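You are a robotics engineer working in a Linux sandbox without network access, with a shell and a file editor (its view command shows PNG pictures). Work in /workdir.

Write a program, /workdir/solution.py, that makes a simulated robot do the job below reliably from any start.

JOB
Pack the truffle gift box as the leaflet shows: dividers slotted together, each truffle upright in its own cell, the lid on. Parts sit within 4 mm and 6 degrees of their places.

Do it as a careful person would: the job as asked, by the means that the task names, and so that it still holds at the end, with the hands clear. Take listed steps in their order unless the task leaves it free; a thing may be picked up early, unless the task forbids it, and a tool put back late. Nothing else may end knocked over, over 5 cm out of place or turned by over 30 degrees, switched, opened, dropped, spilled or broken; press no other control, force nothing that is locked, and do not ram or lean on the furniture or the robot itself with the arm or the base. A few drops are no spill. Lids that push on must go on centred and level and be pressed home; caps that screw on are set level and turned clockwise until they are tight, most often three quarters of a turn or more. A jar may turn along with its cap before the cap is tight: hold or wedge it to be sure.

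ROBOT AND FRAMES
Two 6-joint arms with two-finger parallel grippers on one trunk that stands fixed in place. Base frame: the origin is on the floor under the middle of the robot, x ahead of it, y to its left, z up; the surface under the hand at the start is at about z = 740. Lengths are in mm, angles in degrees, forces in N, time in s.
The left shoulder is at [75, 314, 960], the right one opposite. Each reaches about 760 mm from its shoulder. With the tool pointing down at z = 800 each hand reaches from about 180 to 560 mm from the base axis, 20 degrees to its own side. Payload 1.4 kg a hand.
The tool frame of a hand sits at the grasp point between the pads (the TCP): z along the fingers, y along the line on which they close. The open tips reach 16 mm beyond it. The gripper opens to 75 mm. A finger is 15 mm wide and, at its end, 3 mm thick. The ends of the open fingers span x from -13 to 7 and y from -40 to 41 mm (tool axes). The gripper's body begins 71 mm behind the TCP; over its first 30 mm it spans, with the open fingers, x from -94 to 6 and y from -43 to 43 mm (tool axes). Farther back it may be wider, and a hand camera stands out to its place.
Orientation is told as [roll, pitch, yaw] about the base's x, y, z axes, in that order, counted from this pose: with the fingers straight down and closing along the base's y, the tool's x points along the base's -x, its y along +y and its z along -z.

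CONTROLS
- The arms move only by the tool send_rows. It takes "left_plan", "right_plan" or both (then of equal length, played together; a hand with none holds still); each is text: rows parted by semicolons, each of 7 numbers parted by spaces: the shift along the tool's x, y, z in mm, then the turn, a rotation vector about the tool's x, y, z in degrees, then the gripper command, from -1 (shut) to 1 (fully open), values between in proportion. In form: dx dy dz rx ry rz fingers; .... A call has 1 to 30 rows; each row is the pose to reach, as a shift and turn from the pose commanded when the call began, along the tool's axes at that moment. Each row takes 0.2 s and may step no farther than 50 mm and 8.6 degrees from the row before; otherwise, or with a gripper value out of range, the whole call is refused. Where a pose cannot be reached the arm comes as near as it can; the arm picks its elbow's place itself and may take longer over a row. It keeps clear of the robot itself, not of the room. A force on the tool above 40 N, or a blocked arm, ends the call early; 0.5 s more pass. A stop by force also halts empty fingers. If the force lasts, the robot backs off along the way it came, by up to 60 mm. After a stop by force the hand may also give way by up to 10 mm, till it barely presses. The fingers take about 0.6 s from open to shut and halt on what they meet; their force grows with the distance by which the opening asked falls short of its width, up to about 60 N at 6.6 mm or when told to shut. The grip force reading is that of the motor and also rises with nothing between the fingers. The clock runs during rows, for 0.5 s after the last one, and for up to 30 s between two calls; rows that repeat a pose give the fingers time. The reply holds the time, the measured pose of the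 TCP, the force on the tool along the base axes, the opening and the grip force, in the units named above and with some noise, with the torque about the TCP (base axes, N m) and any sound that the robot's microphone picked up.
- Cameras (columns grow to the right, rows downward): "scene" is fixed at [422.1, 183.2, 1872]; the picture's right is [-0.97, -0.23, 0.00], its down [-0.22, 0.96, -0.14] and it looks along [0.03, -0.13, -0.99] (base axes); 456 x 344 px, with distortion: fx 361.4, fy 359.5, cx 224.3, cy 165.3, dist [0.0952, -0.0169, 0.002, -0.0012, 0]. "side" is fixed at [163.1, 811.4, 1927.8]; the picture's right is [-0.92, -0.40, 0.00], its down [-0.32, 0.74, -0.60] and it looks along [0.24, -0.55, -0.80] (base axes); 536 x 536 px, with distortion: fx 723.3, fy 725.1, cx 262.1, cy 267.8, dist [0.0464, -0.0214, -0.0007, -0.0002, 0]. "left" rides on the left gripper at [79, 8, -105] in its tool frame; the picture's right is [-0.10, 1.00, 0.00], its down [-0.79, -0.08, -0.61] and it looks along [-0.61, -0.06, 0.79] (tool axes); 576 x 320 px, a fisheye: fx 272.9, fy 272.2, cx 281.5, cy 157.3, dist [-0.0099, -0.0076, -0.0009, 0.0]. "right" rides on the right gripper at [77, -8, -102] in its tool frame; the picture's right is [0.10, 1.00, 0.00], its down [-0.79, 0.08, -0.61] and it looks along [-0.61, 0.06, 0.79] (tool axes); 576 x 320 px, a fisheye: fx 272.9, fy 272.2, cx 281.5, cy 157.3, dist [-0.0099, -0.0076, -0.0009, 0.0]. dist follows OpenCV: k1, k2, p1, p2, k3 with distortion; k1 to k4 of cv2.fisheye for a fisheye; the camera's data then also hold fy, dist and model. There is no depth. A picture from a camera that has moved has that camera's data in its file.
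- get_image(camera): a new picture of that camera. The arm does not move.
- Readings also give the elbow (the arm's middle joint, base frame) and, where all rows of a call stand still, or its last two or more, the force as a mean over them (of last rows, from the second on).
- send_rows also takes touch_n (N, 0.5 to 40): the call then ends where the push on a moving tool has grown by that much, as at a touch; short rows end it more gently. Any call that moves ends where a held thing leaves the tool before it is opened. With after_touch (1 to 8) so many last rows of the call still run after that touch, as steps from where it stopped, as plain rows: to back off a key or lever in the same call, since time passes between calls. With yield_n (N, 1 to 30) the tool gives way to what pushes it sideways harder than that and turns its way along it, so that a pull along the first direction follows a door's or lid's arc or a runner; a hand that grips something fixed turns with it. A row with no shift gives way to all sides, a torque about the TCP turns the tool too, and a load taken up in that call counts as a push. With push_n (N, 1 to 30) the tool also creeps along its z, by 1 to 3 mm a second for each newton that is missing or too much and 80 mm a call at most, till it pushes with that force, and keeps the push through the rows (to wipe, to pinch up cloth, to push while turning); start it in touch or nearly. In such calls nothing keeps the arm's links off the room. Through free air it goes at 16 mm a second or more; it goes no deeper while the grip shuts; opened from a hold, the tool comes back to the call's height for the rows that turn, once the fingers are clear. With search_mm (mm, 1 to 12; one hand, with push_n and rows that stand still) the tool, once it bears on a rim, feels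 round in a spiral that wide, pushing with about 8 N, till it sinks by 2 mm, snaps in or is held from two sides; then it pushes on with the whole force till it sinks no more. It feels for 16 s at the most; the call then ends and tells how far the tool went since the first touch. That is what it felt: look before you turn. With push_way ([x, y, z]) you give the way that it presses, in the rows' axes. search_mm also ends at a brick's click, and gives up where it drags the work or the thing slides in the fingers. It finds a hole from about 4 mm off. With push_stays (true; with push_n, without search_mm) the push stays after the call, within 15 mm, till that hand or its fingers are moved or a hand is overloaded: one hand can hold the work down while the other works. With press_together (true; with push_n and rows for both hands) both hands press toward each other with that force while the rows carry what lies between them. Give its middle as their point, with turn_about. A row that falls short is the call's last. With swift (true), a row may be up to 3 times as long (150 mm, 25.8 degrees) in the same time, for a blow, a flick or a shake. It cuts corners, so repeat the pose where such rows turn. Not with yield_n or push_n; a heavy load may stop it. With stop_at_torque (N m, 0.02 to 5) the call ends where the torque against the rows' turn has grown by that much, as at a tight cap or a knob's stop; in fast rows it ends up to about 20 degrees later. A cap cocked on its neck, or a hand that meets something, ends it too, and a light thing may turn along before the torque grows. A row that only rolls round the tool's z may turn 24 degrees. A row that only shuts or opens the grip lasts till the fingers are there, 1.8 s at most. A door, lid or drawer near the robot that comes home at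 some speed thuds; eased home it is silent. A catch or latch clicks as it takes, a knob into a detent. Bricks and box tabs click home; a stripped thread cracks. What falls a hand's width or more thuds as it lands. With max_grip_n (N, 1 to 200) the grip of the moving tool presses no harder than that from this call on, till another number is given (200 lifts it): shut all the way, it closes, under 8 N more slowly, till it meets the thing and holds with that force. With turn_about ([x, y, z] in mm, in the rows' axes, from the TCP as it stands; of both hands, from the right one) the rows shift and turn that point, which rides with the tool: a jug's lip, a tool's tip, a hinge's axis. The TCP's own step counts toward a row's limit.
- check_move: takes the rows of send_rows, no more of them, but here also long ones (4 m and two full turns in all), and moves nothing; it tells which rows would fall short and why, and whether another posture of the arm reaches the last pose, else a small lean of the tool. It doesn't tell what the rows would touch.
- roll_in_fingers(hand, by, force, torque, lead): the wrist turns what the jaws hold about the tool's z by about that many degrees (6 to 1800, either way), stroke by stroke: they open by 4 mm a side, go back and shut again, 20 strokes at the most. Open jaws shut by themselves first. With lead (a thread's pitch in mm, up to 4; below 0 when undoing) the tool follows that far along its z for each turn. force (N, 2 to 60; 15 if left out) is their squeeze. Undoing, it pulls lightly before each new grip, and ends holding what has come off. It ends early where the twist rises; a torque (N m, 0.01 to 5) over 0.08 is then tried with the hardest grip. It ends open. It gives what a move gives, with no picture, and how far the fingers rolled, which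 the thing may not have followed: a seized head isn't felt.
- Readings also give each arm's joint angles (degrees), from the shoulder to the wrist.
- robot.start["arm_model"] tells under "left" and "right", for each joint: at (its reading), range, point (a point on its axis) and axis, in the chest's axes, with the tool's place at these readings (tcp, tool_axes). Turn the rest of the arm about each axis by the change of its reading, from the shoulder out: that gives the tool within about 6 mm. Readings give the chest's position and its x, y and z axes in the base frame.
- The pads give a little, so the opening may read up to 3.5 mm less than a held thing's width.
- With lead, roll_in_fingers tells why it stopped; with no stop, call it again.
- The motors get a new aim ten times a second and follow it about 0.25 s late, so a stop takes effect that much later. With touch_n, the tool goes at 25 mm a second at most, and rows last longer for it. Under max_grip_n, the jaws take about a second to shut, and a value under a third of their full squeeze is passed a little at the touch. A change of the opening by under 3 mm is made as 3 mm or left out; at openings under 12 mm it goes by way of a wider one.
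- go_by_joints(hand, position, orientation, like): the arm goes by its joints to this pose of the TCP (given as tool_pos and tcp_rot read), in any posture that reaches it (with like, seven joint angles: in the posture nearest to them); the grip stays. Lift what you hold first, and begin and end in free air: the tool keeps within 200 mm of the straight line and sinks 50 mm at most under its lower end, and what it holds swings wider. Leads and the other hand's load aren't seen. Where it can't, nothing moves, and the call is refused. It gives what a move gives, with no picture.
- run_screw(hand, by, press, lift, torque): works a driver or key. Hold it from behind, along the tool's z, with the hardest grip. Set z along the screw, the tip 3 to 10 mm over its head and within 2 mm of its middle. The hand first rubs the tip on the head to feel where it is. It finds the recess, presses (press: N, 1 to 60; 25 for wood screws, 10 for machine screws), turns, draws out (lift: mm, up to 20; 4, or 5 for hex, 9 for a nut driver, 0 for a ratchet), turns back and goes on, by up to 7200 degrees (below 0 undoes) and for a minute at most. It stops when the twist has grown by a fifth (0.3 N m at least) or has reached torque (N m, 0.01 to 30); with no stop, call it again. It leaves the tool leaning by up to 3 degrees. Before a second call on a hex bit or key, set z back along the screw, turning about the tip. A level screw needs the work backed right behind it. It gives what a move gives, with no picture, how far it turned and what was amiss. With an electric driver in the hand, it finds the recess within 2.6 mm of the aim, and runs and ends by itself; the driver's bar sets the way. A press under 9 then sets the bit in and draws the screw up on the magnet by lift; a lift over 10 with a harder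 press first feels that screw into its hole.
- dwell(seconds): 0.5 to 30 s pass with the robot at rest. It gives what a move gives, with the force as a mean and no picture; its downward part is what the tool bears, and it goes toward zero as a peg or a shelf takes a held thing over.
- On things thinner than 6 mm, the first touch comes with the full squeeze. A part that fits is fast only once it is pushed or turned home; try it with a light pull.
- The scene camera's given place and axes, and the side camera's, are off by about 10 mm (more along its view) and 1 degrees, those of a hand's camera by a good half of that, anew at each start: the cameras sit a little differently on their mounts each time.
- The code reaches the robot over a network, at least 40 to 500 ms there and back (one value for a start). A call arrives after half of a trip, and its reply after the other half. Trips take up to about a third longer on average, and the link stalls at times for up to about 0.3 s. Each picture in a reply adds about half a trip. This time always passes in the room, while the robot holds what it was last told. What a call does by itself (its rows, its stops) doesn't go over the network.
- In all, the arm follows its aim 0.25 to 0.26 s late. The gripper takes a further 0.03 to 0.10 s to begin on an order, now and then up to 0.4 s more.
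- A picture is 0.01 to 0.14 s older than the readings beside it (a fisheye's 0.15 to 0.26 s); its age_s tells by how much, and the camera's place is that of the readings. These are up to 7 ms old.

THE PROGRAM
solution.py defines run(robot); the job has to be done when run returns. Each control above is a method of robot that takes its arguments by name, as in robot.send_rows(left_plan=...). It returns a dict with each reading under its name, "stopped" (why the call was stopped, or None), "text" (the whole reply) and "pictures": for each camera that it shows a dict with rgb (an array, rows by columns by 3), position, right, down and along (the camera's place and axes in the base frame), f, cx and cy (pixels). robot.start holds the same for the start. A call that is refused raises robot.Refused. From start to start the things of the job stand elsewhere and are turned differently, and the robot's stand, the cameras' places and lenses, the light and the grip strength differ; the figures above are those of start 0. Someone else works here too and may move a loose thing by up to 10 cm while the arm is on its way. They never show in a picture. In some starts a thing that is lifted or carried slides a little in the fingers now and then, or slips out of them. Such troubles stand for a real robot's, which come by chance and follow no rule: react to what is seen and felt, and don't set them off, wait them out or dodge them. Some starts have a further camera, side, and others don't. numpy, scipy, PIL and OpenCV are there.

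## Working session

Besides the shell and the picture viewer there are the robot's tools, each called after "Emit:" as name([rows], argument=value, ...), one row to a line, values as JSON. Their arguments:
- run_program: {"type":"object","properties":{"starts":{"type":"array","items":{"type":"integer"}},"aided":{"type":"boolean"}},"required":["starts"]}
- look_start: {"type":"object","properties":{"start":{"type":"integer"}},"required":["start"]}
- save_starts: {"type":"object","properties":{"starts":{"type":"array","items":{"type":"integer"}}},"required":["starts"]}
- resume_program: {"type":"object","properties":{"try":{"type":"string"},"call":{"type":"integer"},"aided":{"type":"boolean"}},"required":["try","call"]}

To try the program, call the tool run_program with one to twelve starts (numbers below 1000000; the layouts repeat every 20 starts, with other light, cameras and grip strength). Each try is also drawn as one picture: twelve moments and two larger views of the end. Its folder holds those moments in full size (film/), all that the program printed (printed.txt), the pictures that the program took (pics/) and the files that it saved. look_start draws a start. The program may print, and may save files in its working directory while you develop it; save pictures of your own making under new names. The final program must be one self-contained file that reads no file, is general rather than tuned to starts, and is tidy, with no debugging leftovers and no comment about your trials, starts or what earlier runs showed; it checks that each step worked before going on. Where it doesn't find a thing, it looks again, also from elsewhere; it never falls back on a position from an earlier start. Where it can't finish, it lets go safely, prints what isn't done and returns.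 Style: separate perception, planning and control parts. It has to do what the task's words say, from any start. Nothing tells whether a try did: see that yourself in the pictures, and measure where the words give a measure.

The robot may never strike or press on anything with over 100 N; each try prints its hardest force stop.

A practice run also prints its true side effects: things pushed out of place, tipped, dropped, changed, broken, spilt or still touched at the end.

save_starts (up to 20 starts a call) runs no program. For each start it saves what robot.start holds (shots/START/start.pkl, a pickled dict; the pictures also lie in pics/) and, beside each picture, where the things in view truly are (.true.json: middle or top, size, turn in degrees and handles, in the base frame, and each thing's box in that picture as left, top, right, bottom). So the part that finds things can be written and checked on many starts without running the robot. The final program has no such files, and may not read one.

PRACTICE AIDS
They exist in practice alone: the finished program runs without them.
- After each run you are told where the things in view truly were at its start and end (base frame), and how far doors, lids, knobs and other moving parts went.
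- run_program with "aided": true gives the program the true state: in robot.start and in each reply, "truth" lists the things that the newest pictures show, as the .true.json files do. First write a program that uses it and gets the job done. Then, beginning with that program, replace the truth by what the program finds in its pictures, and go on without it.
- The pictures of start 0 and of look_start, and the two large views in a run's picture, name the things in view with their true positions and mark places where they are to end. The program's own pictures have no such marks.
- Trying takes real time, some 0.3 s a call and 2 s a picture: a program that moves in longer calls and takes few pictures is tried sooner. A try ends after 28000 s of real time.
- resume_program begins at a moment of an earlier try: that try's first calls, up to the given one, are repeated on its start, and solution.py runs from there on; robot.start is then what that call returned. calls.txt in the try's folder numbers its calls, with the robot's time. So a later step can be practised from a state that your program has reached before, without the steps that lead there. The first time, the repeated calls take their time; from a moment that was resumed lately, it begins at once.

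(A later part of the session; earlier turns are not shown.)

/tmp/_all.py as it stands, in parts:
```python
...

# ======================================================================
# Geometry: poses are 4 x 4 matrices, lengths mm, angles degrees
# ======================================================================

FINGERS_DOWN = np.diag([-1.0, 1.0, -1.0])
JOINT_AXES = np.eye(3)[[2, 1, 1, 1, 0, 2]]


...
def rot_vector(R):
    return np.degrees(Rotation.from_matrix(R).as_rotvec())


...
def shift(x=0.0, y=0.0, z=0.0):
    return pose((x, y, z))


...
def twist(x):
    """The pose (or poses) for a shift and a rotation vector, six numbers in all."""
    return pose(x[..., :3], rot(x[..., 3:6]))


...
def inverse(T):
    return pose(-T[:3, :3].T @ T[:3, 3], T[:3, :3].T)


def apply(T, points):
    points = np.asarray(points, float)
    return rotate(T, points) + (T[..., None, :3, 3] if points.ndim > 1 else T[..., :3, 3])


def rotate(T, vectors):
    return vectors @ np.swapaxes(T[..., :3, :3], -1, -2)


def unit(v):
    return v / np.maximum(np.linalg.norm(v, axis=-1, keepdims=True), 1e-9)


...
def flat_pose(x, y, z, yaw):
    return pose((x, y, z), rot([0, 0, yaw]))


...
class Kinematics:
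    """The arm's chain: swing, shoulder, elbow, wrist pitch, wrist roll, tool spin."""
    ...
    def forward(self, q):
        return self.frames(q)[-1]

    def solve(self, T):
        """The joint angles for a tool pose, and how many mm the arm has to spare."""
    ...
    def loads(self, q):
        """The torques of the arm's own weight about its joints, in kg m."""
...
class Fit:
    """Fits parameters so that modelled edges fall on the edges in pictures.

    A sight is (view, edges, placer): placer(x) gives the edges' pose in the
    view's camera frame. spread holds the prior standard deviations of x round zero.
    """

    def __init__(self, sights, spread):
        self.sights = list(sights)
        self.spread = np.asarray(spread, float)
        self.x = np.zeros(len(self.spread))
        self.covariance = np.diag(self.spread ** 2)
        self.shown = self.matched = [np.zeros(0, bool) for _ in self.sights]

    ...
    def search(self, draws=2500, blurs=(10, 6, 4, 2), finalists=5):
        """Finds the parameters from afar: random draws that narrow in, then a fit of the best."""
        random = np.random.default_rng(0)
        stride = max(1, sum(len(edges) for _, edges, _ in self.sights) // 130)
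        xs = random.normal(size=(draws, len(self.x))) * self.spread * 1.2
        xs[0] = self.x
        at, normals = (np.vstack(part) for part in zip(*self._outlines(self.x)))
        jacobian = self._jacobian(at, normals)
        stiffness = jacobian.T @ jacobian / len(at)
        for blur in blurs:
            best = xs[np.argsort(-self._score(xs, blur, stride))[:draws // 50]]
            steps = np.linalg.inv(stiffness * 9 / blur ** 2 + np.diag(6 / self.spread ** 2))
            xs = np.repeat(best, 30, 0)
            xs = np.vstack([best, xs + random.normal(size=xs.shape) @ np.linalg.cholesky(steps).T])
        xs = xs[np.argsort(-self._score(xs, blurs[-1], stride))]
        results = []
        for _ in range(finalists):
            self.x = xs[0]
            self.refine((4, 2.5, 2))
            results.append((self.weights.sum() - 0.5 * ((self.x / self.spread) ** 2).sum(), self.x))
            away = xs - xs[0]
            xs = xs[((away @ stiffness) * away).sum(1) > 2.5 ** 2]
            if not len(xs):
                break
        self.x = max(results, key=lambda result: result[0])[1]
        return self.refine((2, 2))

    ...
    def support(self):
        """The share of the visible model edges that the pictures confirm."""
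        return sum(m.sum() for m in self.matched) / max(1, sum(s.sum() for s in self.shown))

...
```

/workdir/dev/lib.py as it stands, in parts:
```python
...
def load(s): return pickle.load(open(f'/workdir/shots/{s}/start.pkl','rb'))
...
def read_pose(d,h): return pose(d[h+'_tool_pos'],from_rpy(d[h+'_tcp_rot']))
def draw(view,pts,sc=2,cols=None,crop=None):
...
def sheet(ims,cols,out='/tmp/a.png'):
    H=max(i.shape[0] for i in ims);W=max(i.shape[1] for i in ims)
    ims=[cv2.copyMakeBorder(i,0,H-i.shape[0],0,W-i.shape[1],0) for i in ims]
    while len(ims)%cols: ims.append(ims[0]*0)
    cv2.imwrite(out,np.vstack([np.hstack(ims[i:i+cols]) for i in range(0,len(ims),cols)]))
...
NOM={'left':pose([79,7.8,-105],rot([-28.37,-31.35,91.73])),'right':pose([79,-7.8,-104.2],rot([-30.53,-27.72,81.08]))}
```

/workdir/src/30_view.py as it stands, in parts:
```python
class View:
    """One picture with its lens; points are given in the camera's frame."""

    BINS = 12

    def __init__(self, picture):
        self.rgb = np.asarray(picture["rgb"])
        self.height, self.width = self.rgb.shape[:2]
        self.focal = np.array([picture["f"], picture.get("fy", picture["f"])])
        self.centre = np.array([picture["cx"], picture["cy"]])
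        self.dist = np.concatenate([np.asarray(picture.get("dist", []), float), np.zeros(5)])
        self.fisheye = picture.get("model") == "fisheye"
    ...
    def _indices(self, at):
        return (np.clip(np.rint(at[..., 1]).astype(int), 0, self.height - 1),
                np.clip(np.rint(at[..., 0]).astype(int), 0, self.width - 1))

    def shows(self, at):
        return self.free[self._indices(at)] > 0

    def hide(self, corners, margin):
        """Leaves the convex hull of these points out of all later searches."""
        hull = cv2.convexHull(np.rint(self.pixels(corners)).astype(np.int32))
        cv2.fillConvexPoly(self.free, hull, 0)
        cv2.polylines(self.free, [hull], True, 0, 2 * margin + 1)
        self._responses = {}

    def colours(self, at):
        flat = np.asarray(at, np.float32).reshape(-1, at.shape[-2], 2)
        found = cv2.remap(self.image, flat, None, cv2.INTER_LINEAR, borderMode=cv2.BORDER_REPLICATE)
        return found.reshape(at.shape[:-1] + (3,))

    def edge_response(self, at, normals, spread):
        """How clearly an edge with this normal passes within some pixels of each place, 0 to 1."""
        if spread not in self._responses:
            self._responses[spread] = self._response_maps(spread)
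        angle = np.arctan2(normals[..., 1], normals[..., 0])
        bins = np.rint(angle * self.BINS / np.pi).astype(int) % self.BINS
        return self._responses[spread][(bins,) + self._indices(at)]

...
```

```bash
cd /workdir/dev; python -c "import matplotlib" ; cat > plot.py <<'E'
import cv2,numpy as np
COL=[(200,0,0),(0,0,220),(0,150,0),(150,0,150),(0,140,200),(90,90,90)]
def plot(series,w=1500,h=200,title='',xs=None,dots=False):
    im=np.full((h,w,3),255,np.uint8);lo=min(np.min(s) for s in series);hi=max(np.max(s) for s in series)+1e-9
    for k,s in enumerate(series):
        x=np.arange(len(s)) if xs is None else np.asarray(xs[k] if isinstance(xs,list) else xs,float)
        xl,xh=(0,max(len(t) for t in series)-1) if xs is None else (min(np.min(t) for t in (xs if isinstance(xs,list) else [xs])),max(np.max(t) for t in (xs if isinstance(xs,list) else [xs])))
        P=np.stack([50+(x-xl)/(xh-xl+1e-9)*(w-60),h-10-(np.asarray(s)-lo)/(hi-lo)*(h-20)],1).astype(np.int32)
        if not dots: cv2.polylines(im,[P],False,COL[k%6],1,cv2.LINE_AA)
        for p in P: cv2.circle(im,tuple(p),2,COL[k%6],-1)
    for v in np.linspace(lo,hi,5):
        y=int(h-10-(v-lo)/(hi-lo)*(h-20));cv2.putText(im,'%.2f'%v,(0,y+4),0,.4,(0,0,0));im[y,50::8]=128
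    cv2.putText(im,title,(60,14),0,.5,(0,0,0));im[-1]=0
    return im
E
cat > g9.py <<'E'
from lib import *
from plot import plot
G=pickle.load(open(sorted(glob.glob('/workdir/runs/*/log.pkl'))[-1],'rb'))
c=np.array([g[2] for g in G]);m=np.array([g[3] for g in G]);print([(i,g[0]) for i,g in enumerate(G) if i==0 or (G[i-1][0]!=g[0] and 'r'!=g[0][0])])
sheet([np.hstack([plot([c[:92,j]-c[0,j],m[:92,j]-c[0,j]],900,220,title=str(j)),plot([(c-m)[92:,j]],800,220)]) for j in range(6)],1)
E
python g9.py
```

```text
[(0, 'hold'), (152, 'dither')]Traceback (most recent call last):
  File "<string>", line 1, in <module>
    import matplotlib
ModuleNotFoundError: No module named 'matplotlib'
```

View /tmp/a.png

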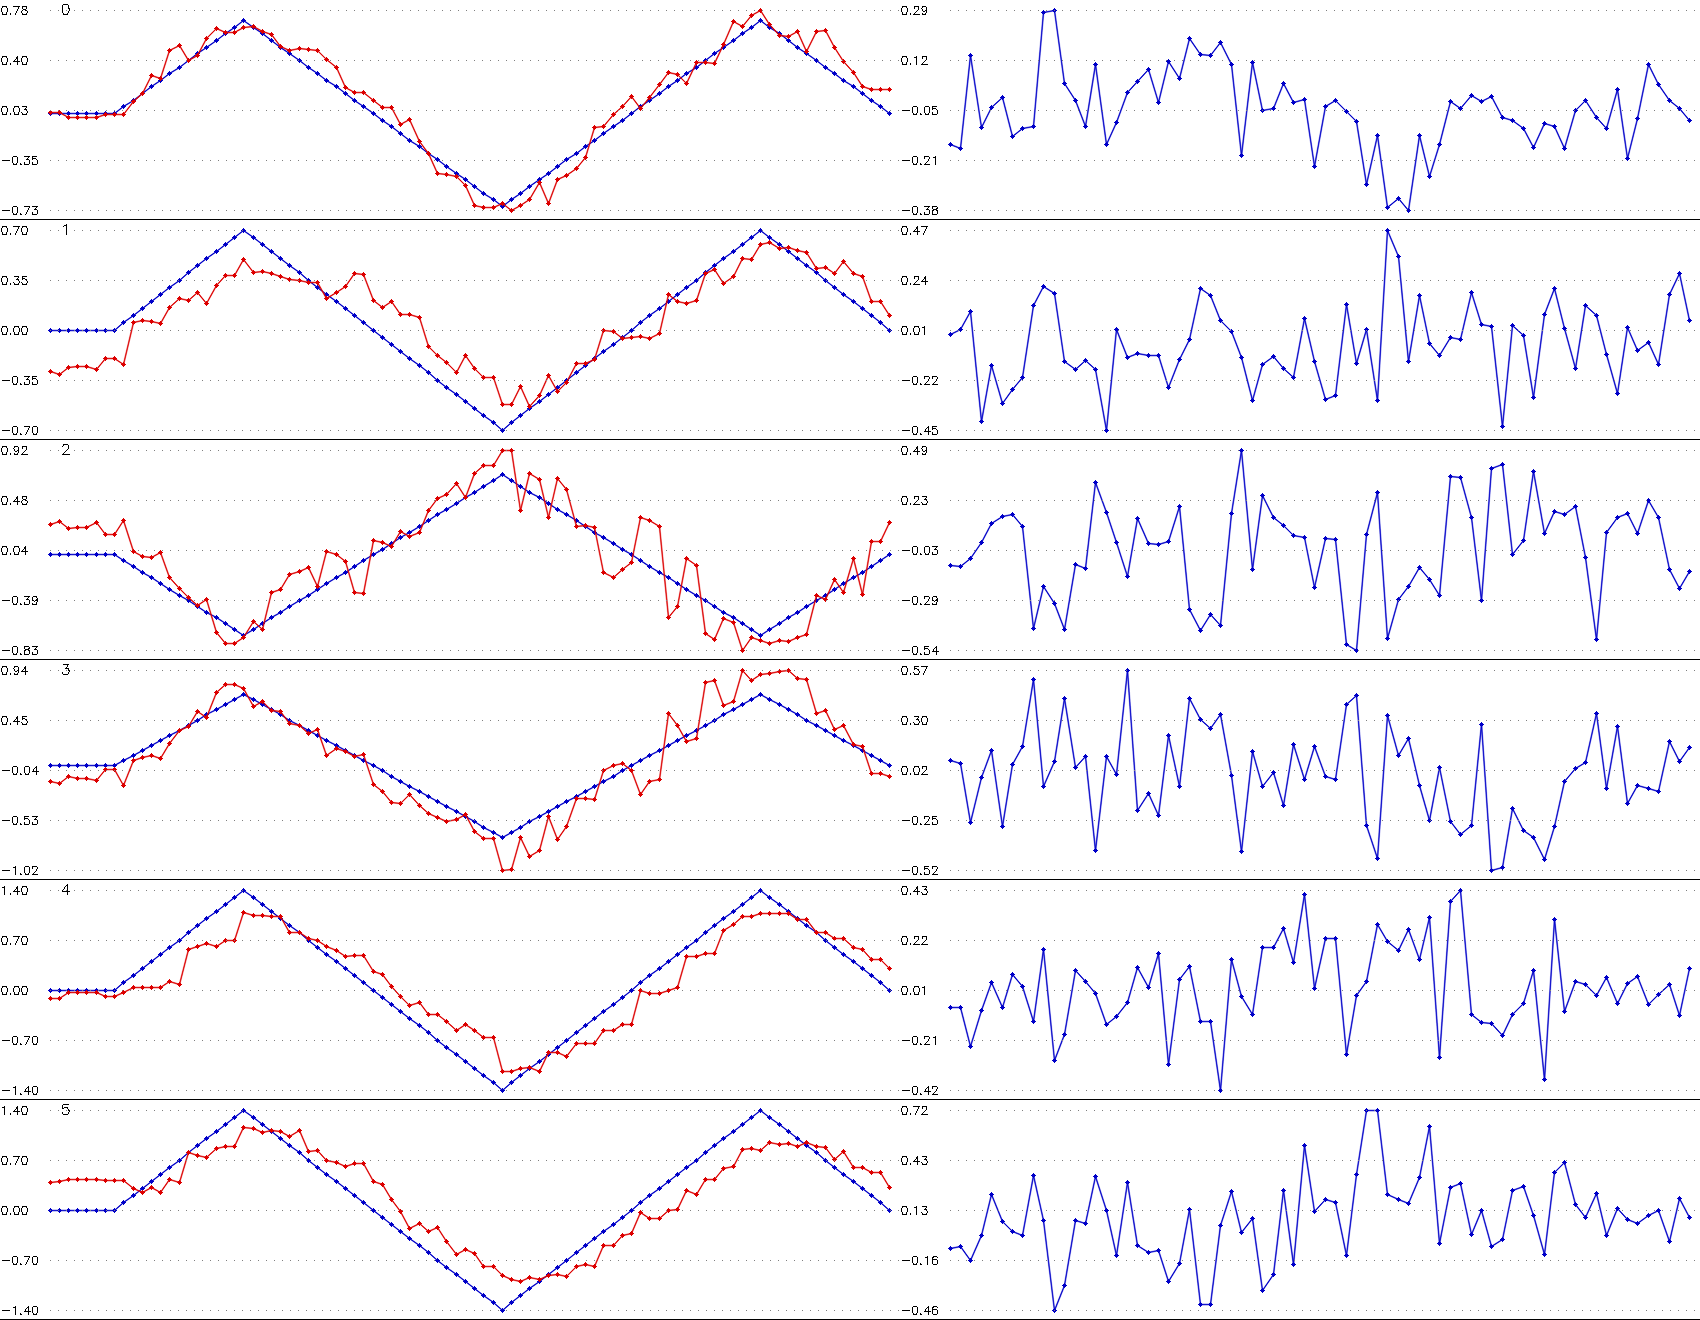

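```bash
cd /workdir/dev; cat > g10.py <<'E'
from lib import *
from plot import plot
K=Kinematics(1)
G=pickle.load(open(sorted(glob.glob('/workdir/runs/*/log.pkl'))[-1],'rb'))
c=[K.forward(g[2]) for g in G];m=[g[4] for g in G]
v=lambda T:np.r_[T[:3,3]-c[0][:3,3],rot_vector(T[:3,:3]@c[0][:3,:3].T)]
c,m=np.array([v(T) for T in c]),np.array([v(T) for T in m]);e=m-c
print('ramp',e[8:92].std(0),np.diff(e[8:92],axis=0).std(0));print('rand',e[92:152].std(0),'dither',e[152:].std(0),np.diff(e[152:],axis=0).std(0))
print([ (m[i]-m[i-1]).round(1).tolist() for i in range(len(G)) if G[i][0]=='rhold'])
print(np.diff([g[1] for g in G])[[3,20,21,100,160]])
F=np.array([g[5] for g in G])
sheet([np.hstack([plot([c[:92,j],m[:92,j]],900,180,title=str(j)),plot([e[92:,j]],800,180)]) for j in range(6)]+[plot(list(F.T),1700,180)],1)
E
python g10.py
```

```text
ramp [0.57 1.1  1.02 0.32 0.1  0.33] [0.57 0.54 0.48 0.13 0.09 0.12]
rand [0.77 1.   1.12 0.2  0.19 0.24] dither [0.56 0.62 0.72 0.06 0.1  0.12] [0.73 0.93 1.17 0.1  0.17 0.21]
[[0.0, 0.1, 0.1, 0.0, 0.0, 0.0], [0.1, -0.1, 0.1, -0.0, -0.1, -0.0], [0.5, 0.5, 0.2, -0.0, -0.1, 0.1], [-0.4, 0.2, -0.5, 0.1, 0.0, 0.0], [0.2, -0.1, 0.1, 0.0, 0.0, 0.0], [-0.2, 0.1, -0.2, -0.0, 0.0, -0.1], [-0.1, -0.1, 0.1, 0.0, 0.0, 0.0], [0.0, -0.1, 0.1, 0.1, 0.1, 0.0], [-0.3, 0.2, -0.1, -0.0, 0.1, 0.0], [-0.1, 0.1, 0.0, -0.0, 0.1, -0.0]]
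[0.9 0.9 0.8 0.9 4.1]
```

View /tmp/a.png

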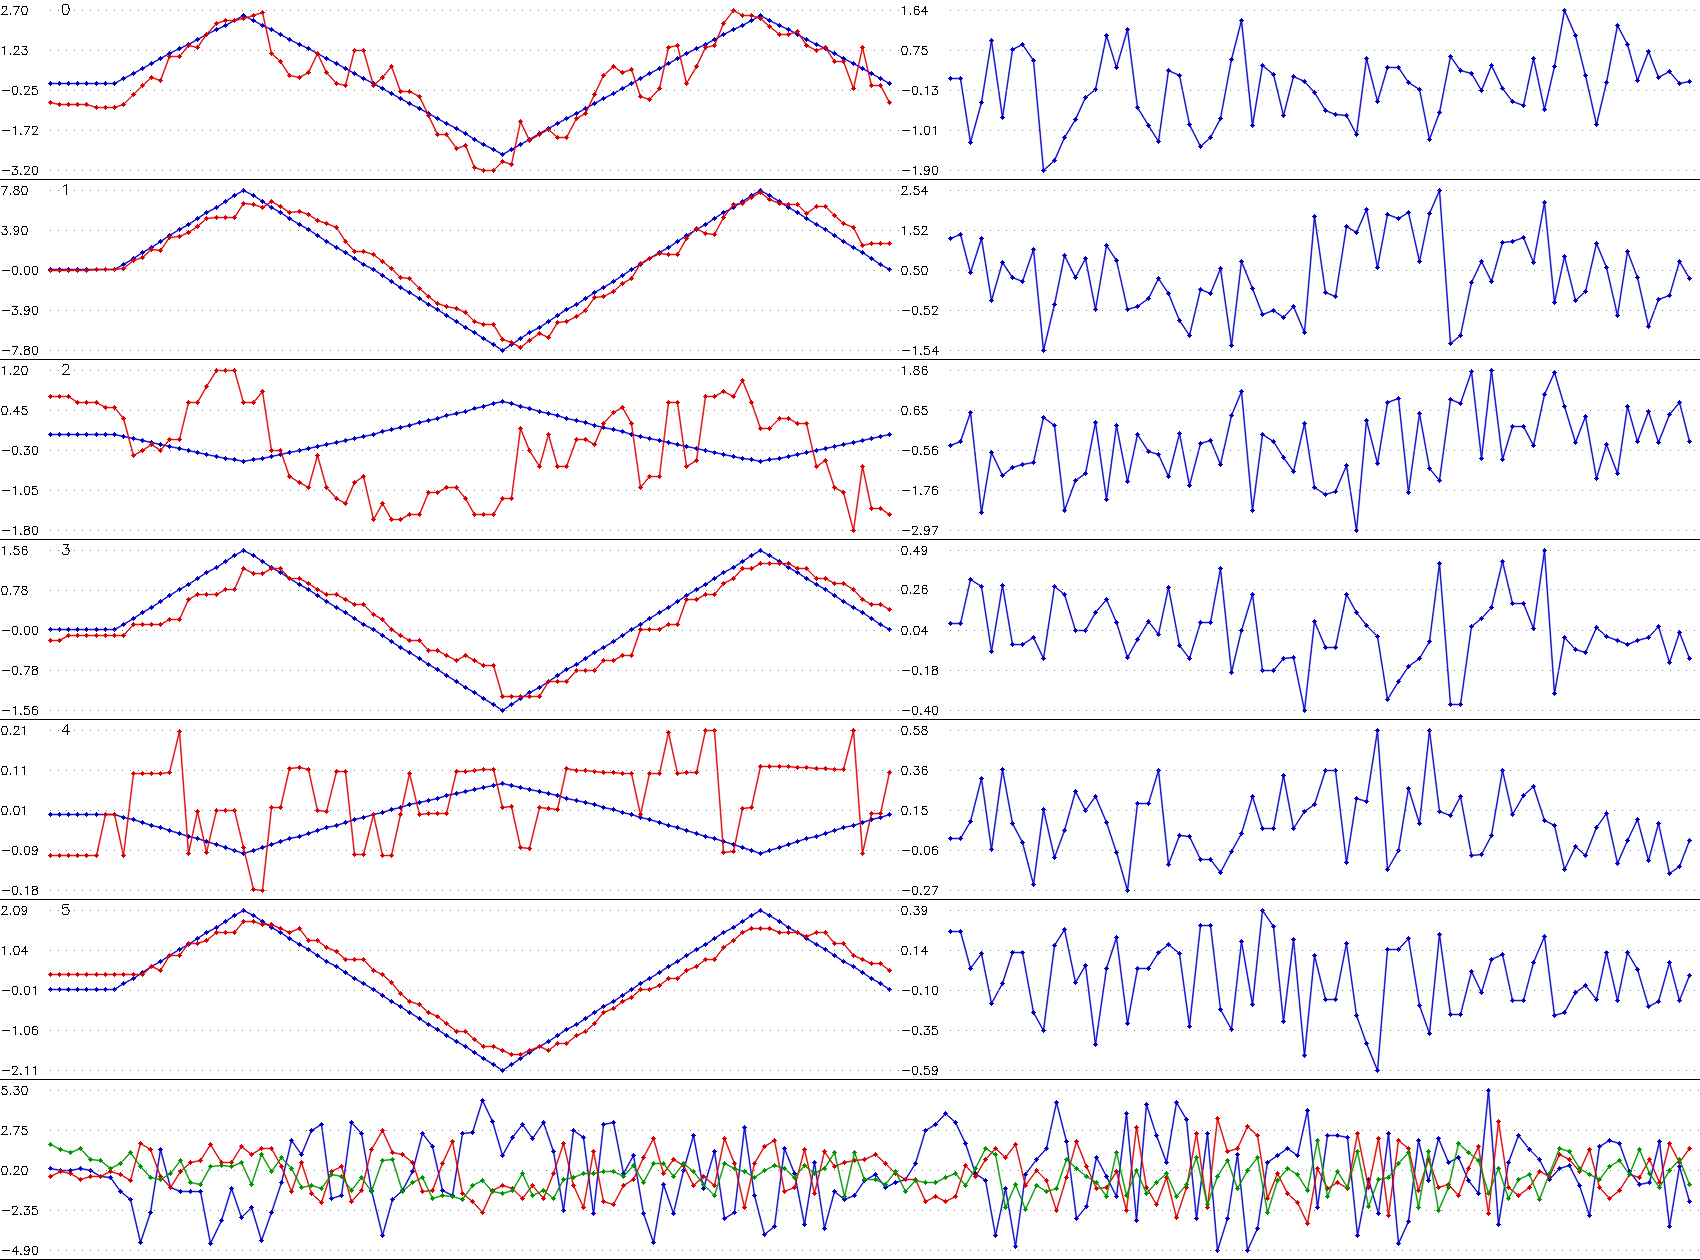

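```bash
cd /workdir/src; cat > 25_shapes.py <<'E'


# ======================================================================
# The things of the job, each in its own frame: origin under its middle, x along it
# ======================================================================

TABLE_Z = 740.0
MAT_SIZE = np.array([153.5, 123.5, 8.0])       # half length, half width, height
BOX_SIZE = np.array([88.5, 67.5, 39.0])
BOX_WALL = 5.0
RIB_TOP = 27.0
CELL = 42.0
LID_SIZE = np.array([93.4, 72.7, 13.5])
LID_SKIRT = 9.0
KNOB_RADIUS, KNOB_FOOT, KNOB_TOP = 11.8, 22.0, 36.0
CARD_HEIGHT, CARD_THICKNESS = 22.0, 2.0
TRUFFLE_RADIUS, TRUFFLE_MIDDLE = 14.8, 15.2
FINGERTIP = 16.0


class Edges:
    """Sample points on edges, with each edge's direction and the way to its brighter side, if known."""

    def __init__(self, points=(), tangents=(), brighter=(0, 0, 0)):
        self.points = np.reshape(np.asarray(points, float), (-1, 3))
        self.tangents = np.reshape(np.asarray(tangents, float), (-1, 3))
        self.brighter = np.zeros_like(self.points) + brighter

    @staticmethod
    def line(corners, spacing=3.0, brighter=(0, 0, 0)):
        edges = Edges()
        corners = np.asarray(corners, float)
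        for a, b in zip(corners[:-1], corners[1:]):
            count = max(1, int(round(np.linalg.norm(b - a) / spacing)))
            shares = (np.arange(count)[:, None] + 0.5) / count
            edges += Edges(a + shares * (b - a), np.tile(unit(b - a), (count, 1)), brighter)
        return edges

    @staticmethod
    def rectangle(x, y, z, inside=0, spacing=3.0):
        """A level rectangle; inside is 1 where it is brighter within, -1 where darker."""
        edges = Edges.line([(-x, -y, z), (x, -y, z), (x, y, z), (-x, y, z), (-x, -y, z)], spacing)
        return Edges(edges.points, edges.tangents, inside * np.cross([0, 0, 1], edges.tangents))

    @staticmethod
    def circle(centre, a, b, count):
        angles = np.linspace(0, 2 * np.pi, count, endpoint=False)[:, None]
        return Edges(centre + np.cos(angles) * a + np.sin(angles) * b, unit(np.cos(angles) * b - np.sin(angles) * a))

    def __add__(self, other):
        return Edges(np.vstack([self.points, other.points]), np.vstack([self.tangents, other.tangents]),
                     np.vstack([self.brighter, other.brighter]))

    def __getitem__(self, chosen):
        return Edges(self.points[chosen], self.tangents[chosen], self.brighter[chosen])

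    def __len__(self):
        return len(self.points)

    def moved(self, T):
        return Edges(apply(T, self.points), rotate(T, self.tangents), rotate(T, self.brighter))

    def facing(self, eye):
        """The same edges, directed so that their normals in a picture point to the brighter side."""
        side = (np.cross(self.points - eye, self.tangents) * self.brighter).sum(1)
        return Edges(self.points, np.where(side[:, None] < 0, -self.tangents, self.tangents), self.brighter)

    @property
    def signed(self):
        return self.brighter.any(1)


class Shape:
    """A thing's edges, and the blocks that make up its body."""

    def __init__(self, edges, blocks):
        self.edges, self.blocks = edges, blocks

    def outline(self, eye):
        return self.edges

    def hides(self, points, eye):
        hidden = np.zeros(len(points), bool)
        ray = np.where(np.abs(points - eye) < 1e-9, 1e-9, points - eye)
        for low, high in self.blocks:
            a, b = (np.add(low, 0.15) - eye) / ray, (np.add(high, -0.15) - eye) / ray
            enters, leaves = np.minimum(a, b).max(1), np.maximum(a, b).min(1)
            hidden |= (enters < leaves) & (enters < 1) & (leaves > 0)
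        return hidden


def block(x, y, foot, top):
    return (-x, -y, foot), (x, y, top)


def uprights(x, y, foot, top, spacing=3.0):
    return sum((Edges.line([(s * x, t * y, foot), (s * x, t * y, top)], spacing) for s in (1, -1) for t in (1, -1)), Edges())


class Mat(Shape):
    def __init__(self):
        x, y, z = MAT_SIZE
        super().__init__(Edges.rectangle(x, y, z - 0.6, spacing=6), [])

    def outline(self, eye):
        outward = np.cross(self.edges.tangents, [0, 0, 1])
        near = ((eye - self.edges.points) * outward).sum(1) > 0
        return self.edges[~near] + self.edges[near].moved(shift(z=1.5 - MAT_SIZE[2]))


class Box(Shape):
    def __init__(self):
        x, y, z = BOX_SIZE
        u, v = x - BOX_WALL, y - BOX_WALL
        edges = (Edges.rectangle(x, y, z, 1) + Edges.rectangle(u, v, z, -1) + Edges.rectangle(u, v, BOX_WALL, 1, 4)
                 + Edges.rectangle(x, y, 0, -1, 5) + uprights(x, y, 0, z) + uprights(u, v, BOX_WALL, z))
        for end in (u - 3, 3 - u):
            for middle in (CELL / 2, -CELL / 2):
                for side in (1, -1):
                    edges += Edges.line([(end, middle + 1.6 * side, h) for h in (BOX_WALL + 2, RIB_TOP - 3)], 3, (0, side, 0))
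        super().__init__(edges, [((-x, -y, 0), (x, -v, z)), ((-x, v, 0), (x, y, z)), ((-x, -y, 0), (-u, y, z)),
                                 ((u, -y, 0), (x, y, z)), block(x, y, 0, BOX_WALL)])


class Divider(Shape):
    def __init__(self, length, slots, slots_up):
        self.half = length / 2
        self.slots = slots
        y, top = CARD_THICKNESS / 2, CARD_HEIGHT
        stops = np.sort([-self.half, self.half] + [slot + side for slot in slots for side in (-2.5, 2.5)]).reshape(-1, 2)
        whole = [(-self.half, self.half)]
        edges = uprights(self.half, y, 0, top, 2.5)
        for side in (y, -y):
            for a, b in stops if slots_up else whole:
                edges += Edges.line([(a, side, top), (b, side, top)], 3, (0, -side, 0))
            for a, b in whole if slots_up else stops:
                edges += Edges.line([(a, side, 0), (b, side, 0)], 4)
            for x in (slot + way for slot in slots for way in (-1.6, 1.6)):
                edges += Edges.line([(x, side, z) for z in ((12, 20) if slots_up else (2, 10))], 2.5)
        super().__init__(edges, [block(self.half, y, 0, top)])


class Lid(Shape):
    def __init__(self):
        x, y, z = LID_SIZE
        frame, bar = 15.4, 10.0
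        pane = (x - frame - bar) / 2
        edges = Edges.rectangle(x, y, z, 1) + Edges.rectangle(x, y, 0, 0, 5) + uprights(x, y, 0, z)
        for side in (1, -1):
            edges += Edges.rectangle(pane, y - frame, z).moved(shift(side * (bar + pane)))
        super().__init__(edges, [block(x, y, 0, z), block(9, 9, z, KNOB_TOP - 1)])

    def outline(self, eye):
        across = unit(np.cross(eye, [0, 0, 1])) * KNOB_RADIUS
        return sum((Edges.line([side * across + (0, 0, z) for z in (KNOB_FOOT, KNOB_TOP - 3)], 2) for side in (1, -1)), self.edges)


class Truffle(Shape):
    CENTRE = np.array([0, 0, TRUFFLE_MIDDLE])

    def __init__(self):
        super().__init__(Edges(), [])

    def outline(self, eye):
        ray = self.CENTRE - eye
        share = TRUFFLE_RADIUS / np.linalg.norm(ray)
        a = unit(np.cross(ray, [0.01, 0.02, 1])) * TRUFFLE_RADIUS * np.sqrt(1 - share ** 2)
        rim = Edges.circle(self.CENTRE - ray * share ** 2, a, np.cross(a, unit(ray)), 44)
        return rim[rim.points[:, 2] > TRUFFLE_MIDDLE - 1]

    def hides(self, points, eye):
        ray = points - eye
        along = np.clip(((self.CENTRE - eye) * ray).sum(1) / (ray * ray).sum(1), 0, 1)
        return np.linalg.norm(eye + along[:, None] * ray - self.CENTRE, axis=1) < TRUFFLE_RADIUS - 0.2


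MAT, BOX, LID, TRUFFLE = Mat(), Box(), Lid(), Truffle()
LONG_DIVIDER = Divider(166.0, (-CELL, 0.0, CELL), slots_up=True)
SHORT_DIVIDER = Divider(122.0, (-CELL / 2, CELL / 2), slots_up=False)


def visible_edges(parts, eye, others=()):
    """The edges of the parts, (shape, pose) each, that neither they nor the others hide from the eye."""
    edges = sum((shape.outline(apply(inverse(T), eye)).moved(T) for shape, T in parts), Edges())
    for shape, T in list(parts) + list(others):
        back = inverse(T)
        edges = edges[~shape.hides(apply(back, edges.points), apply(back, eye))]
    return edges.facing(eye)


def finger_edges(opening):
    """The fingers' outline as their camera sees it, in the tool frame."""
    lines = [[(6, 2.3, 16), (6, 0.7, 16)], [(6, 3.2, 14.5), (6.3, 7.2, -9.7)], [(6.4, 8, -12.6), (6.7, 17.7, -37)]]
    if opening > 30:
        lines.append([(-10, 0.15, 12.5), (-43, 1.75, -26.8)])
    return sum((Edges.line([(x, side * (y + opening / 2), z) for x, y, z in line], 1.6)
                for line in lines for side in (1, -1)), Edges())


def hand_hulls(opening):
    """Convex pieces that cover the gripper, in the tool frame."""
    knuckle = [(6.4, 0, -11), (6.4, 7.5, -11), (-30, 1, -11), (-30, 7.5, -11)]
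    pieces = [knuckle + [(6, 0, 16), (6, 3, 16), (-7, 0, 16), (-7, 3, 16)],
              knuckle + [(7, 0, -70), (7, 27, -58), (7, 27, -72), (-80, 3, -70), (-80, 25, -72), (-54, 2, -40)]]
    hulls = [[(x, side * (y + opening / 2), z) for x, y, z in piece] for piece in pieces for side in (1, -1)]
    return hulls + [[(x, y, z) for x in (8, -40, -94) for y in (-46, -15, 15, 46) for z in (-66, -100)]]
E
python - <<'E'
s=open('30_view.py').read()
i=s.index("    def edge_response")
s=s[:i]+'''    def edge_response(self, at, normals, signed, blur):
        """How clearly an edge with this normal passes within some pixels of each place, 0 to 1."""
        if blur not in self._responses:
            self._responses[blur] = self._response_maps(blur)
        maps, rows, columns = self._responses[blur], *self._indices(at)
        if blur > 3:
            rows, columns = rows // 2, columns // 2
        bins = np.rint(np.arctan2(normals[..., 1], normals[..., 0]) * self.BINS / (2 * np.pi)).astype(int)
        reverse = maps[(bins + self.BINS // 2) % self.BINS, rows, columns]
        return np.maximum(maps[bins % self.BINS, rows, columns], np.where(signed, 0.3, 1.0) * reverse)

    def _response_maps(self, blur):
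        if 0 not in self._responses:
            smooth = cv2.GaussianBlur(self.image, (0, 0), 0.7)
            level = cv2.GaussianBlur(smooth.mean(2), (0, 0), 2)[..., None] + 25
            gx = cv2.Sobel(smooth, -1, 1, 0, scale=1 / 8) / level
            gy = cv2.Sobel(smooth, -1, 0, 1, scale=1 / 8) / level
            xx, xy, yy = (gx * gx).sum(2), (gx * gy).sum(2), (gy * gy).sum(2)
            strength = (xx + yy) / (xx + yy + 0.045 ** 2) * self.free
            direction = 0.5 * np.arctan2(2 * xy, xx - yy)
            direction += np.pi * (gx.sum(2) * np.cos(direction) + gy.sum(2) * np.sin(direction) < 0)
            angles = np.arange(self.BINS, dtype=np.float32) * np.float32(2 * np.pi / self.BINS)
            self._responses[0] = strength * np.exp(16 * (np.cos(direction - angles[:, None, None]) - 1))
        maps = self._responses[0]
        if blur > 3:
            maps = np.maximum.reduce([maps[:, i:i + self.height - 1:2, j:j + self.width - 1:2] for i in (0, 1) for j in (0, 1)])
            maps, blur = np.pad(maps, ((0, 0), (0, 1), (0, 1))), blur // 2
        disc = cv2.getStructuringElement(cv2.MORPH_ELLIPSE, (2 * (blur // 2) + 1,) * 2)
        return np.array([cv2.GaussianBlur(cv2.dilate(m, disc), (0, 0), 0.6 * blur) for m in maps])

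    def edges_near(self, at, normals, signed, reach, count=4):
        """The offsets along the normals and the strengths of the clearest edges within reach."""
        steps = np.arange(-reach - 1.5, reach + 1.6, 0.5)
        line = at[:, None] + steps[:, None] * normals[:, None]
        along = np.stack([normals[:, 1], -normals[:, 0]], -1)[:, None]
        profile = sum(self.colours(line + d * along) for d in (-1.5, -0.5, 0.5, 1.5)) / 4
        rise = profile[:, 4:] + profile[:, 3:-1] - profile[:, 1:-3] - profile[:, :-4]
        slope = np.linalg.norm(rise, axis=2) / (3 * (profile.mean((1, 2))[:, None] + 25))
        before, here, after = slope[:, :-2], slope[:, 1:-1], slope[:, 2:]
        peak = (here > before) & (here >= after) & self.shows(line[:, 3:-3])
        peak &= ~signed[:, None] | (rise[:, 1:-1] @ (0.45, 0.45, 0.1) > 0)
        offsets = steps[3:-3] + 0.25 * (after - before) / np.maximum(2 * here - before - after, 1e-9)
        strength = np.where(peak, here, 0.0)
        best = np.argsort(-strength, 1)[:, :count]
        strength = np.take_along_axis(strength, best, 1)
        return np.where(strength > 0, np.take_along_axis(offsets, best, 1), 0.0), strength
'''
s=s.replace("BINS = 12","BINS = 24").replace('''

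class View:''','''

# ======================================================================
# Perception: pictures, and fitting shapes to them
# ======================================================================

class View:''')
open('30_view.py','w').write(s)
E
cat > 35_fit.py <<'E'


class Fit:
    """Fits parameters so that modelled edges fall on the edges in pictures.

    A sight is (view, edges, placer): placer(x) gives the edges' pose in the
    view's camera frame. spread holds the prior standard deviations of x round zero.
    """

    def __init__(self, sights, spread):
        self.sights = [sight for sight in sights if len(sight[1])]
        self.spread = np.asarray(spread, float)
        self.x = np.zeros(len(self.spread))
        self.covariance = np.diag(self.spread ** 2)
        self.shown = self.matched = [np.zeros(0, bool) for _ in self.sights]

    def _outlines(self, x, stride=1):
        outlines = []
        for view, edges, placer in self.sights:
            T = placer(x)
            outlines.append(view.outline(apply(T, edges.points[::stride]), rotate(T, edges.tangents[::stride])))
        return outlines

    def _jacobian(self, at, normals):
        nudged = self.x + 0.01 * np.eye(len(self.x))
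        pixels = np.concatenate([view.pixels(apply(placer(nudged), edges.points))
                                 for view, edges, placer in self.sights], 1)
        return ((pixels - at) * normals).sum(2).T / 0.01

    def _scores(self, xs, blur, stride):
        responses = [view.edge_response(at, normals, edges.signed[::stride], blur)
                     for (view, edges, _), (at, normals) in zip(self.sights, self._outlines(xs, stride))]
        return np.concatenate(responses, -1).mean(-1) - 0.002 * ((xs / self.spread) ** 2).sum(-1)

    def search(self, draws=2000, blurs=(12, 8, 4, 2), finalists=6):
        """Finds the parameters from afar: random draws that narrow in, then a fit of the best."""
        if not self.sights:
            return self
        random = np.random.default_rng(0)
        stride = max(1, sum(len(edges) for _, edges, _ in self.sights) // 130)
        xs = random.normal(size=(draws, len(self.x))) * self.spread * 1.2
        xs[0] = self.x
        at, normals = (np.vstack(part) for part in zip(*self._outlines(self.x)))
        jacobian = self._jacobian(at, normals)
        stiffness = jacobian.T @ jacobian / len(at)
        for blur in blurs:
            best = self._distinct(xs, self._scores(xs, blur, stride), stiffness, blur / 3, 40)
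            steps = np.linalg.inv(stiffness * 9 / blur ** 2 + np.diag(6 / self.spread ** 2))
            xs = np.repeat(best, 30, 0)
            xs = np.vstack([best, xs + random.normal(size=xs.shape) @ np.linalg.cholesky(steps).T])
        results = []
        for x in [self.x, *self._distinct(xs, self._scores(xs, blurs[-1], stride), stiffness, 2.5, finalists)]:
            self.x = x
            self.refine((5, 3, 2))
            results.append((self.weights.sum() - 0.5 * ((self.x / self.spread) ** 2).sum(), self.x))
        self.x = max(results, key=lambda result: result[0])[1]
        return self.refine((2, 2))

    @staticmethod
    def _distinct(xs, scores, stiffness, gap, count):
        """The best of xs that lie at least gap pixels from each other."""
        xs, chosen = xs[np.argsort(-scores)], []
        while len(xs) and len(chosen) < count:
            chosen.append(xs[0])
            away = xs - xs[0]
            xs = xs[((away @ stiffness) * away).sum(1) > gap ** 2]
        return np.array(chosen)

    def refine(self, reaches=(6, 4, 2.5, 2)):
        for reach in reaches if self.sights else ():
            self._step(reach)
        return self

    def _step(self, reach):
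        outlines = self._outlines(self.x)
        self.shown = [view.shows(at) for (view, _, _), (at, _) in zip(self.sights, outlines)]
        found = [view.edges_near(at, normals, edges.signed, reach)
                 for (view, edges, _), (at, normals) in zip(self.sights, outlines)]
        at, normals = (np.vstack(part) for part in zip(*outlines))
        offsets, strengths = (np.vstack(part) for part in zip(*found))
        clear = strengths ** 2 / (strengths ** 2 + 0.04 ** 2) * np.concatenate(self.shown)[:, None]
        jacobian = self._jacobian(at, normals)
        prior = np.diag(self.spread ** -2.0)
        step = np.zeros(len(self.x))
        rows = np.arange(len(at))
        for width in np.geomspace(0.6 * reach, max(0.25 * reach, 0.8), 5):
            misses = offsets - (jacobian @ step)[:, None]
            weights = clear / (1 + (misses / width) ** 2) ** 2
            chosen = weights.argmax(1)
            weight = weights[rows, chosen] / max(width, 1.0) ** 2
            information = jacobian.T @ (jacobian * weight[:, None]) + prior
            step = np.linalg.solve(information, jacobian.T @ (weight * offsets[rows, chosen]) - prior @ self.x)
        self.x = self.x + step
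        self.covariance = np.linalg.inv(information)
        self.weights = weights[rows, chosen]
        good = (np.abs(offsets[rows, chosen] - jacobian @ step) < 1.0) & (clear[rows, chosen] > 0.2)
        self.matched = np.split(good, np.cumsum([len(s) for s in self.shown])[:-1])

    @property
    def support(self):
        """The share of the visible model edges that the pictures confirm."""
        return sum(m.sum() for m in self.matched) / max(10, sum(s.sum() for s in self.shown))

    @property
    def deviation(self):
        return np.sqrt(np.diag(self.covariance))
E
cd ../dev; cat > old3.py <<'E'
from lib import *
def getlog():
    L=pickle.load(open('/workdir/runs/003_start0/log.pkl','rb'));M={}
    for h in ('left','right'):
        vs=[(View(e['pic']),e['read'][h+'_gripper_width']) for e in L if e['tag']=='fing' and e['hand']==h and e['read'][h+'_gripper_width']>5]
        f=Fit([(v,finger_edges(w),lambda x:twist(x)@inverse(NOM[h])) for v,w in vs[:5]],[4,4,8,.6,.6,.6]).search()
        M[h]=inverse(twist(f.x)@inverse(NOM[h]));print(f.x,f.support)
    for e in L:
        h=e['cam'];v=e['view']=View(e['pic'])
        for hull in hand_hulls(e['read'][h+'_gripper_width']): v.hide(apply(inverse(M[h]),hull),3)
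        e['T']=read_pose(e['read'],h);e['M']=M[h]
    return L,M
E
cat > t3.py <<'E'
from old3 import *
import time
L,M=getlog();rng=np.random.default_rng(1)
B=flat_pose(381,0,740,-73)
for i in list(range(48,64))+[66,67]:
    e=L[i];v=e['view'];out=[];t=time.time()
    for k in range(4):
        T=e['T']@twist(rng.normal(size=6)*[8,8,3,1,1,2]);x=None
        for it in range(2):
            C=T@(np.eye(4) if x is None else inverse(twist(x)))@e['M']
            E_=visible_edges([(BOX,B)],C[:3,3])
            f=Fit([(v,E_,lambda x:inverse(e['M'])@twist(x)@inverse(T))],[12,12,6,3,3,4])
            if x is None: f.search()
            else: f.x=x;f.refine((3,2))
            x=f.x
        Tt=T@inverse(twist(x));out.append(np.r_[f.support,Tt[:3,3]-e['T'][:3,3],rot_vector(Tt[:3,:3]@e['T'][:3,:3].T)]);v._responses={}
    out=np.array(out);print(i,out[:,0],np.median(out,0)[1:],'spread',np.ptp(out,axis=0)[1:],round((time.time()-t)/4,2))
E
python t3.py
```

```text
[ 0.17 -1.03  8.19 -0.57 -0.74 -0.31] 0.998046875
[ 5.41  2.65 14.35  0.08 -0.26 -0.12] 0.998046875
48 [0.84 0.84 0.84 0.84] [-10.06   5.08  -1.21   3.87   0.04  -4.34] spread [0.   0.01 0.   0.   0.   0.  ] 0.39
49 [0.8  0.81 0.8  0.8 ] [-6.83  4.07 -1.74  3.42 -1.08 -5.14] spread [0.03 0.08 0.   0.05 0.02 0.01] 0.38
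50 [0.8 0.8 0.8 0.8] [-6.28  3.56 -1.81  3.4  -1.06 -5.23] spread [0.01 0.02 0.   0.02 0.01 0.  ] 0.39
51 [0.76 0.76 0.76 0.76] [-7.61  3.75 -1.    4.17 -0.67 -4.48] spread [0.   0.01 0.   0.01 0.   0.  ] 0.38
52 [0.76 0.77 0.77 0.77] [-9.25  2.56 -3.69  3.58 -0.42 -5.22] spread [0.   0.01 0.01 0.01 0.   0.01] 0.39
53 [0.77 0.77 0.77 0.77] [-10.29  -0.33  -4.45   3.33   0.29  -5.29] spread [0.02 0.04 0.01 0.01 0.01 0.  ] 0.4
54 [0.71 0.71 0.71 0.71] [-10.12  -0.43  -3.72   3.39   0.25  -5.2 ] spread [0.05 0.11 0.03 0.03 0.03 0.  ] 0.41
55 [0.75 0.75 0.76 0.75] [-11.27   0.51  -4.57   3.2    0.73  -4.91] spread [0.04 0.03 0.01 0.03 0.05 0.  ] 0.39
56 [0.71 0.72 0.71 0.71] [-10.52  -0.07  -1.07   2.69   1.64  -4.09] spread [0.03 0.02 0.01 0.02 0.03 0.01] 0.38
57 [0.72 0.72 0.72 0.72] [-10.52  -1.51   2.16   2.4    2.13  -3.21] spread [0.02 0.05 0.02 0.01 0.01 0.  ] 0.38
58 [0.76 0.75 0.76 0.76] [-11.35   0.8   -6.62   3.8   -0.12  -5.4 ] spread [0.06 0.13 0.02 0.05 0.03 0.  ] 0.37
59 [0.75 0.75 0.75 0.75] [-4.25  3.68 -0.3   3.37 -1.29 -4.83] spread [0.   0.01 0.01 0.01 0.   0.  ] 0.37
60 [0.68 0.68 0.68 0.68] [-3.16  2.82  1.28  3.71 -1.79 -4.89] spread [0.01 0.03 0.   0.02 0.01 0.01] 0.36
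61 [0.77 0.77 0.77 0.77] [ 2.86  9.92 -0.83  2.48  2.48  1.93] spread [0.01 0.04 0.01 0.02 0.01 0.  ] 0.36
62 [0.71 0.71 0.71 0.71] [ 3.05 11.49 -0.24  2.46  2.54  2.23] spread [0.01 0.01 0.01 0.01 0.01 0.  ] 0.36
63 [0.74 0.74 0.74 0.74] [ 2.59 13.56 -0.84  2.57  2.95  2.26] spread [0.04 0.02 0.01 0.01 0.03 0.  ] 0.35
66 [0.8  0.79 0.79 0.79] [-0.17 12.8  -5.56  2.4   3.51  1.72] spread [0.02 0.07 0.01 0.02 0.01 0.  ] 0.35
67 [0.78 0.78 0.78 0.78] [ 2.31 13.65 -1.42  2.68  3.24  2.09] spread [0.01 0.   0.01 0.   0.01 0.  ] 0.34
```

```bash
cd /workdir/dev; cat > t4.py <<'E'
from old3 import *
from scipy.optimize import least_squares
L,M=getlog()
B=flat_pose(381,0,740,-73)
PARTS={'box':[(BOX,B)],'lmat':[(MAT,flat_pose(582,350,740,0))]+[(TRUFFLE,flat_pose(x,y,748,0)) for x in (468,528,588) for y in (263,321,379,437)]+[(LONG_DIVIDER,flat_pose(x,350,748,90)) for x in (658,698)],
 'rmat':[(MAT,flat_pose(582,-275,740,0)),(LID,flat_pose(643.5,-275,748,90))]+[(SHORT_DIVIDER,flat_pose(x,-275,748,90)) for x in (448,483,518)]}
D={};ims={}
for i,e in enumerate(L):
    parts=PARTS.get(e['tag']) or (PARTS['box'] if 48<=i<=67 and i not in(64,65) else None)
    if not parts: continue
    v=e['view'];T=e['T'];x=None
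    for it in range(2):
        C=T@(np.eye(4) if x is None else inverse(twist(x)))@e['M']
        E_=visible_edges(parts,C[:3,3])
        f=Fit([(v,E_,lambda x:inverse(e['M'])@twist(x)@inverse(T))],[8,8,6,3,3,3])
        if x is None: f.search()
        else: f.x=x;f.refine((3,2))
        x=f.x
    D[i]=T@inverse(twist(x));e['sup']=f.support;v._responses={}
    ims[i]=draw(v,apply(inverse(D[i]@e['M']),E_.points),1.6)
pickle.dump(D,open('/tmp/D.pkl','wb'))
sheet([ims[k] for k in (7,11,15,24,35,42)],2)
for h,side in (('left',1),('right',-1)):
    K=Kinematics(side);ids=[i for i in D if L[i]['hand']==h]
    Q={i:K.solve(L[i]['T'])[0] for i in ids}
    def r(x,show=False):
        out=[]
        for i in ids:
            T=shift(*x[12:15])@K.forward(Q[i]+x[:6]+x[6:12]*K.loads(Q[i]))@shift(*x[15:18])
            d=np.r_[D[i][:3,3]-T[:3,3],rot_vector(D[i][:3,:3]@T[:3,:3].T)]
            if show: print(i,round(L[i]['sup'],2),d)
            out+=[d/[.7,.7,.7,.3,.3,.3]]
        return np.r_[np.ravel(out),x[:12]/5,x[12:]/20]
    s=least_squares(r,np.zeros(18),loss='soft_l1');print(s.x);r(s.x,True)
E
python t4.py
```

```text
[ 0.17 -1.03  8.19 -0.57 -0.74 -0.31] 0.998046875
[ 5.41  2.65 14.35  0.08 -0.26 -0.12] 0.998046875
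[ 0.3  -0.04 -0.95  3.6  -0.56  1.89  0.   -0.31  3.23  2.71  0.41  0.   14.78  0.95 -2.99  0.03 -0.15  0.39]
7 0.85 [ 1.62  0.42  0.15 -0.17 -0.1   0.05]
8 0.86 [ 2.34  0.42 -0.14 -0.39 -0.1  -0.03]
9 0.82 [ 0.63 -0.49 -0.15  0.05  0.1   0.08]
10 0.82 [ 0.36  0.08  0.23 -0.06 -0.01 -0.12]
11 0.89 [-0.26  0.69  0.01 -0.09  0.7   0.18]
12 0.93 [-7.41 -0.87 -7.55  0.39  1.55 -0.2 ]
13 0.78 [ 1.01 -1.47 -0.59 -0.21 -0.27 -0.21]
14 0.85 [-0.47  1.06  0.02 -0.15 -0.09  0.14]
15 0.82 [-0.31 -0.73 -0.01 -0.12  0.24 -0.1 ]
16 0.79 [ 1.25 -0.83 -0.35 -0.26 -0.25 -0.06]
17 0.48 [-8.15 -1.28  4.74 -0.01 -7.71 -0.02]
18 0.46 [-8.44 -0.49  5.54  0.01 -7.18  0.01]
19 0.82 [ 0.78 -0.45 -0.35 -0.1   0.2   0.05]
20 0.81 [ 1.01 -1.25  0.06 -0.    0.02  0.07]
21 0.46 [-8.2   0.86  3.43  0.04 -7.37  0.22]
22 0.45 [-9.39  1.05  3.69  0.03 -7.81  0.06]
23 0.44 [-8.51  1.24  4.55 -0.06 -7.56  0.08]
24 0.67 [-0.31  2.06  0.09 -0.41 -0.04 -0.13]
61 0.77 [ 0.19 -0.15 -0.47  0.62 -0.73 -0.3 ]
62 0.71 [ 0.87  0.66 -1.02  0.41 -0.56  0.01]
63 0.74 [ 0.51  1.27 -1.51  0.34 -0.02  0.05]
66 0.8 [-0.92 -0.23 -0.6   0.37 -0.22 -0.24]
67 0.78 [ 0.56 -0.44  0.14  0.33  0.3  -0.12]
[ -0.14  -2.72   0.79  -3.27   2.23  -4.81  -0.     2.26   0.11   1.75   1.9   -0.   -10.28  -9.7   -2.27   0.38  -0.4   -1.69]
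33 0.93 [ 0.28 -0.07  2.76  0.18 -0.71  0.01]
34 0.94 [-0.17  0.5   2.16  0.14 -0.53 -0.04]
35 0.92 [-0.94 -0.32  1.23  0.42  0.19 -0.18]
36 0.94 [ 0.19 -0.04  2.45  0.29 -0.14  0.03]
37 0.92 [ 0.1  -0.24  1.29  0.33 -0.07  0.03]
38 0.94 [ 0.56  0.44  1.22  0.09 -0.29  0.42]
39 0.91 [ 0.02  0.35  2.49 -0.14 -0.24  0.17]
40 0.83 [ 0.56 -0.81 -0.61 -0.24  0.12  0.32]
41 0.97 [-0.09  1.01  4.25  0.22 -0.69  0.42]
42 0.97 [-0.76  1.04  6.28  0.09 -0.8   0.48]
43 0.94 [-1.85 -0.68  0.68 -0.18  0.05  0.43]
48 0.84 [-0.5   1.46 -1.95 -0.49 -0.13  0.07]
49 0.8 [ 0.22 -0.1   0.02 -0.18 -0.5  -0.26]
50 0.8 [ 0.88 -0.54 -0.06 -0.18 -0.48 -0.34]
51 0.76 [-0.11 -0.13 -0.61 -0.1  -0.36 -0.01]
52 0.77 [ 0.41 -0.18 -0.51 -0.04 -0.11 -0.33]
53 0.77 [ 0.19 -0.7  -1.75 -0.32  0.51 -0.36]
54 0.71 [ 0.43 -0.75 -1.04 -0.27  0.43 -0.29]
55 0.75 [ 0.06  0.12 -1.   -0.35  0.56  0.01]
56 0.71 [-0.06  0.39 -2.43 -0.43  0.31  0.1 ]
57 0.72 [-0.28  0.6  -2.35 -0.36  0.1   0.13]
58 0.76 [-0.15  0.43 -1.33 -0.06  0.61 -0.31]
59 0.75 [-0.27 -0.15 -1.3  -0.24 -0.42  0.06]
60 0.68 [ 0.05 -0.85  0.02 -0.48 -0.25 -0.13]
```

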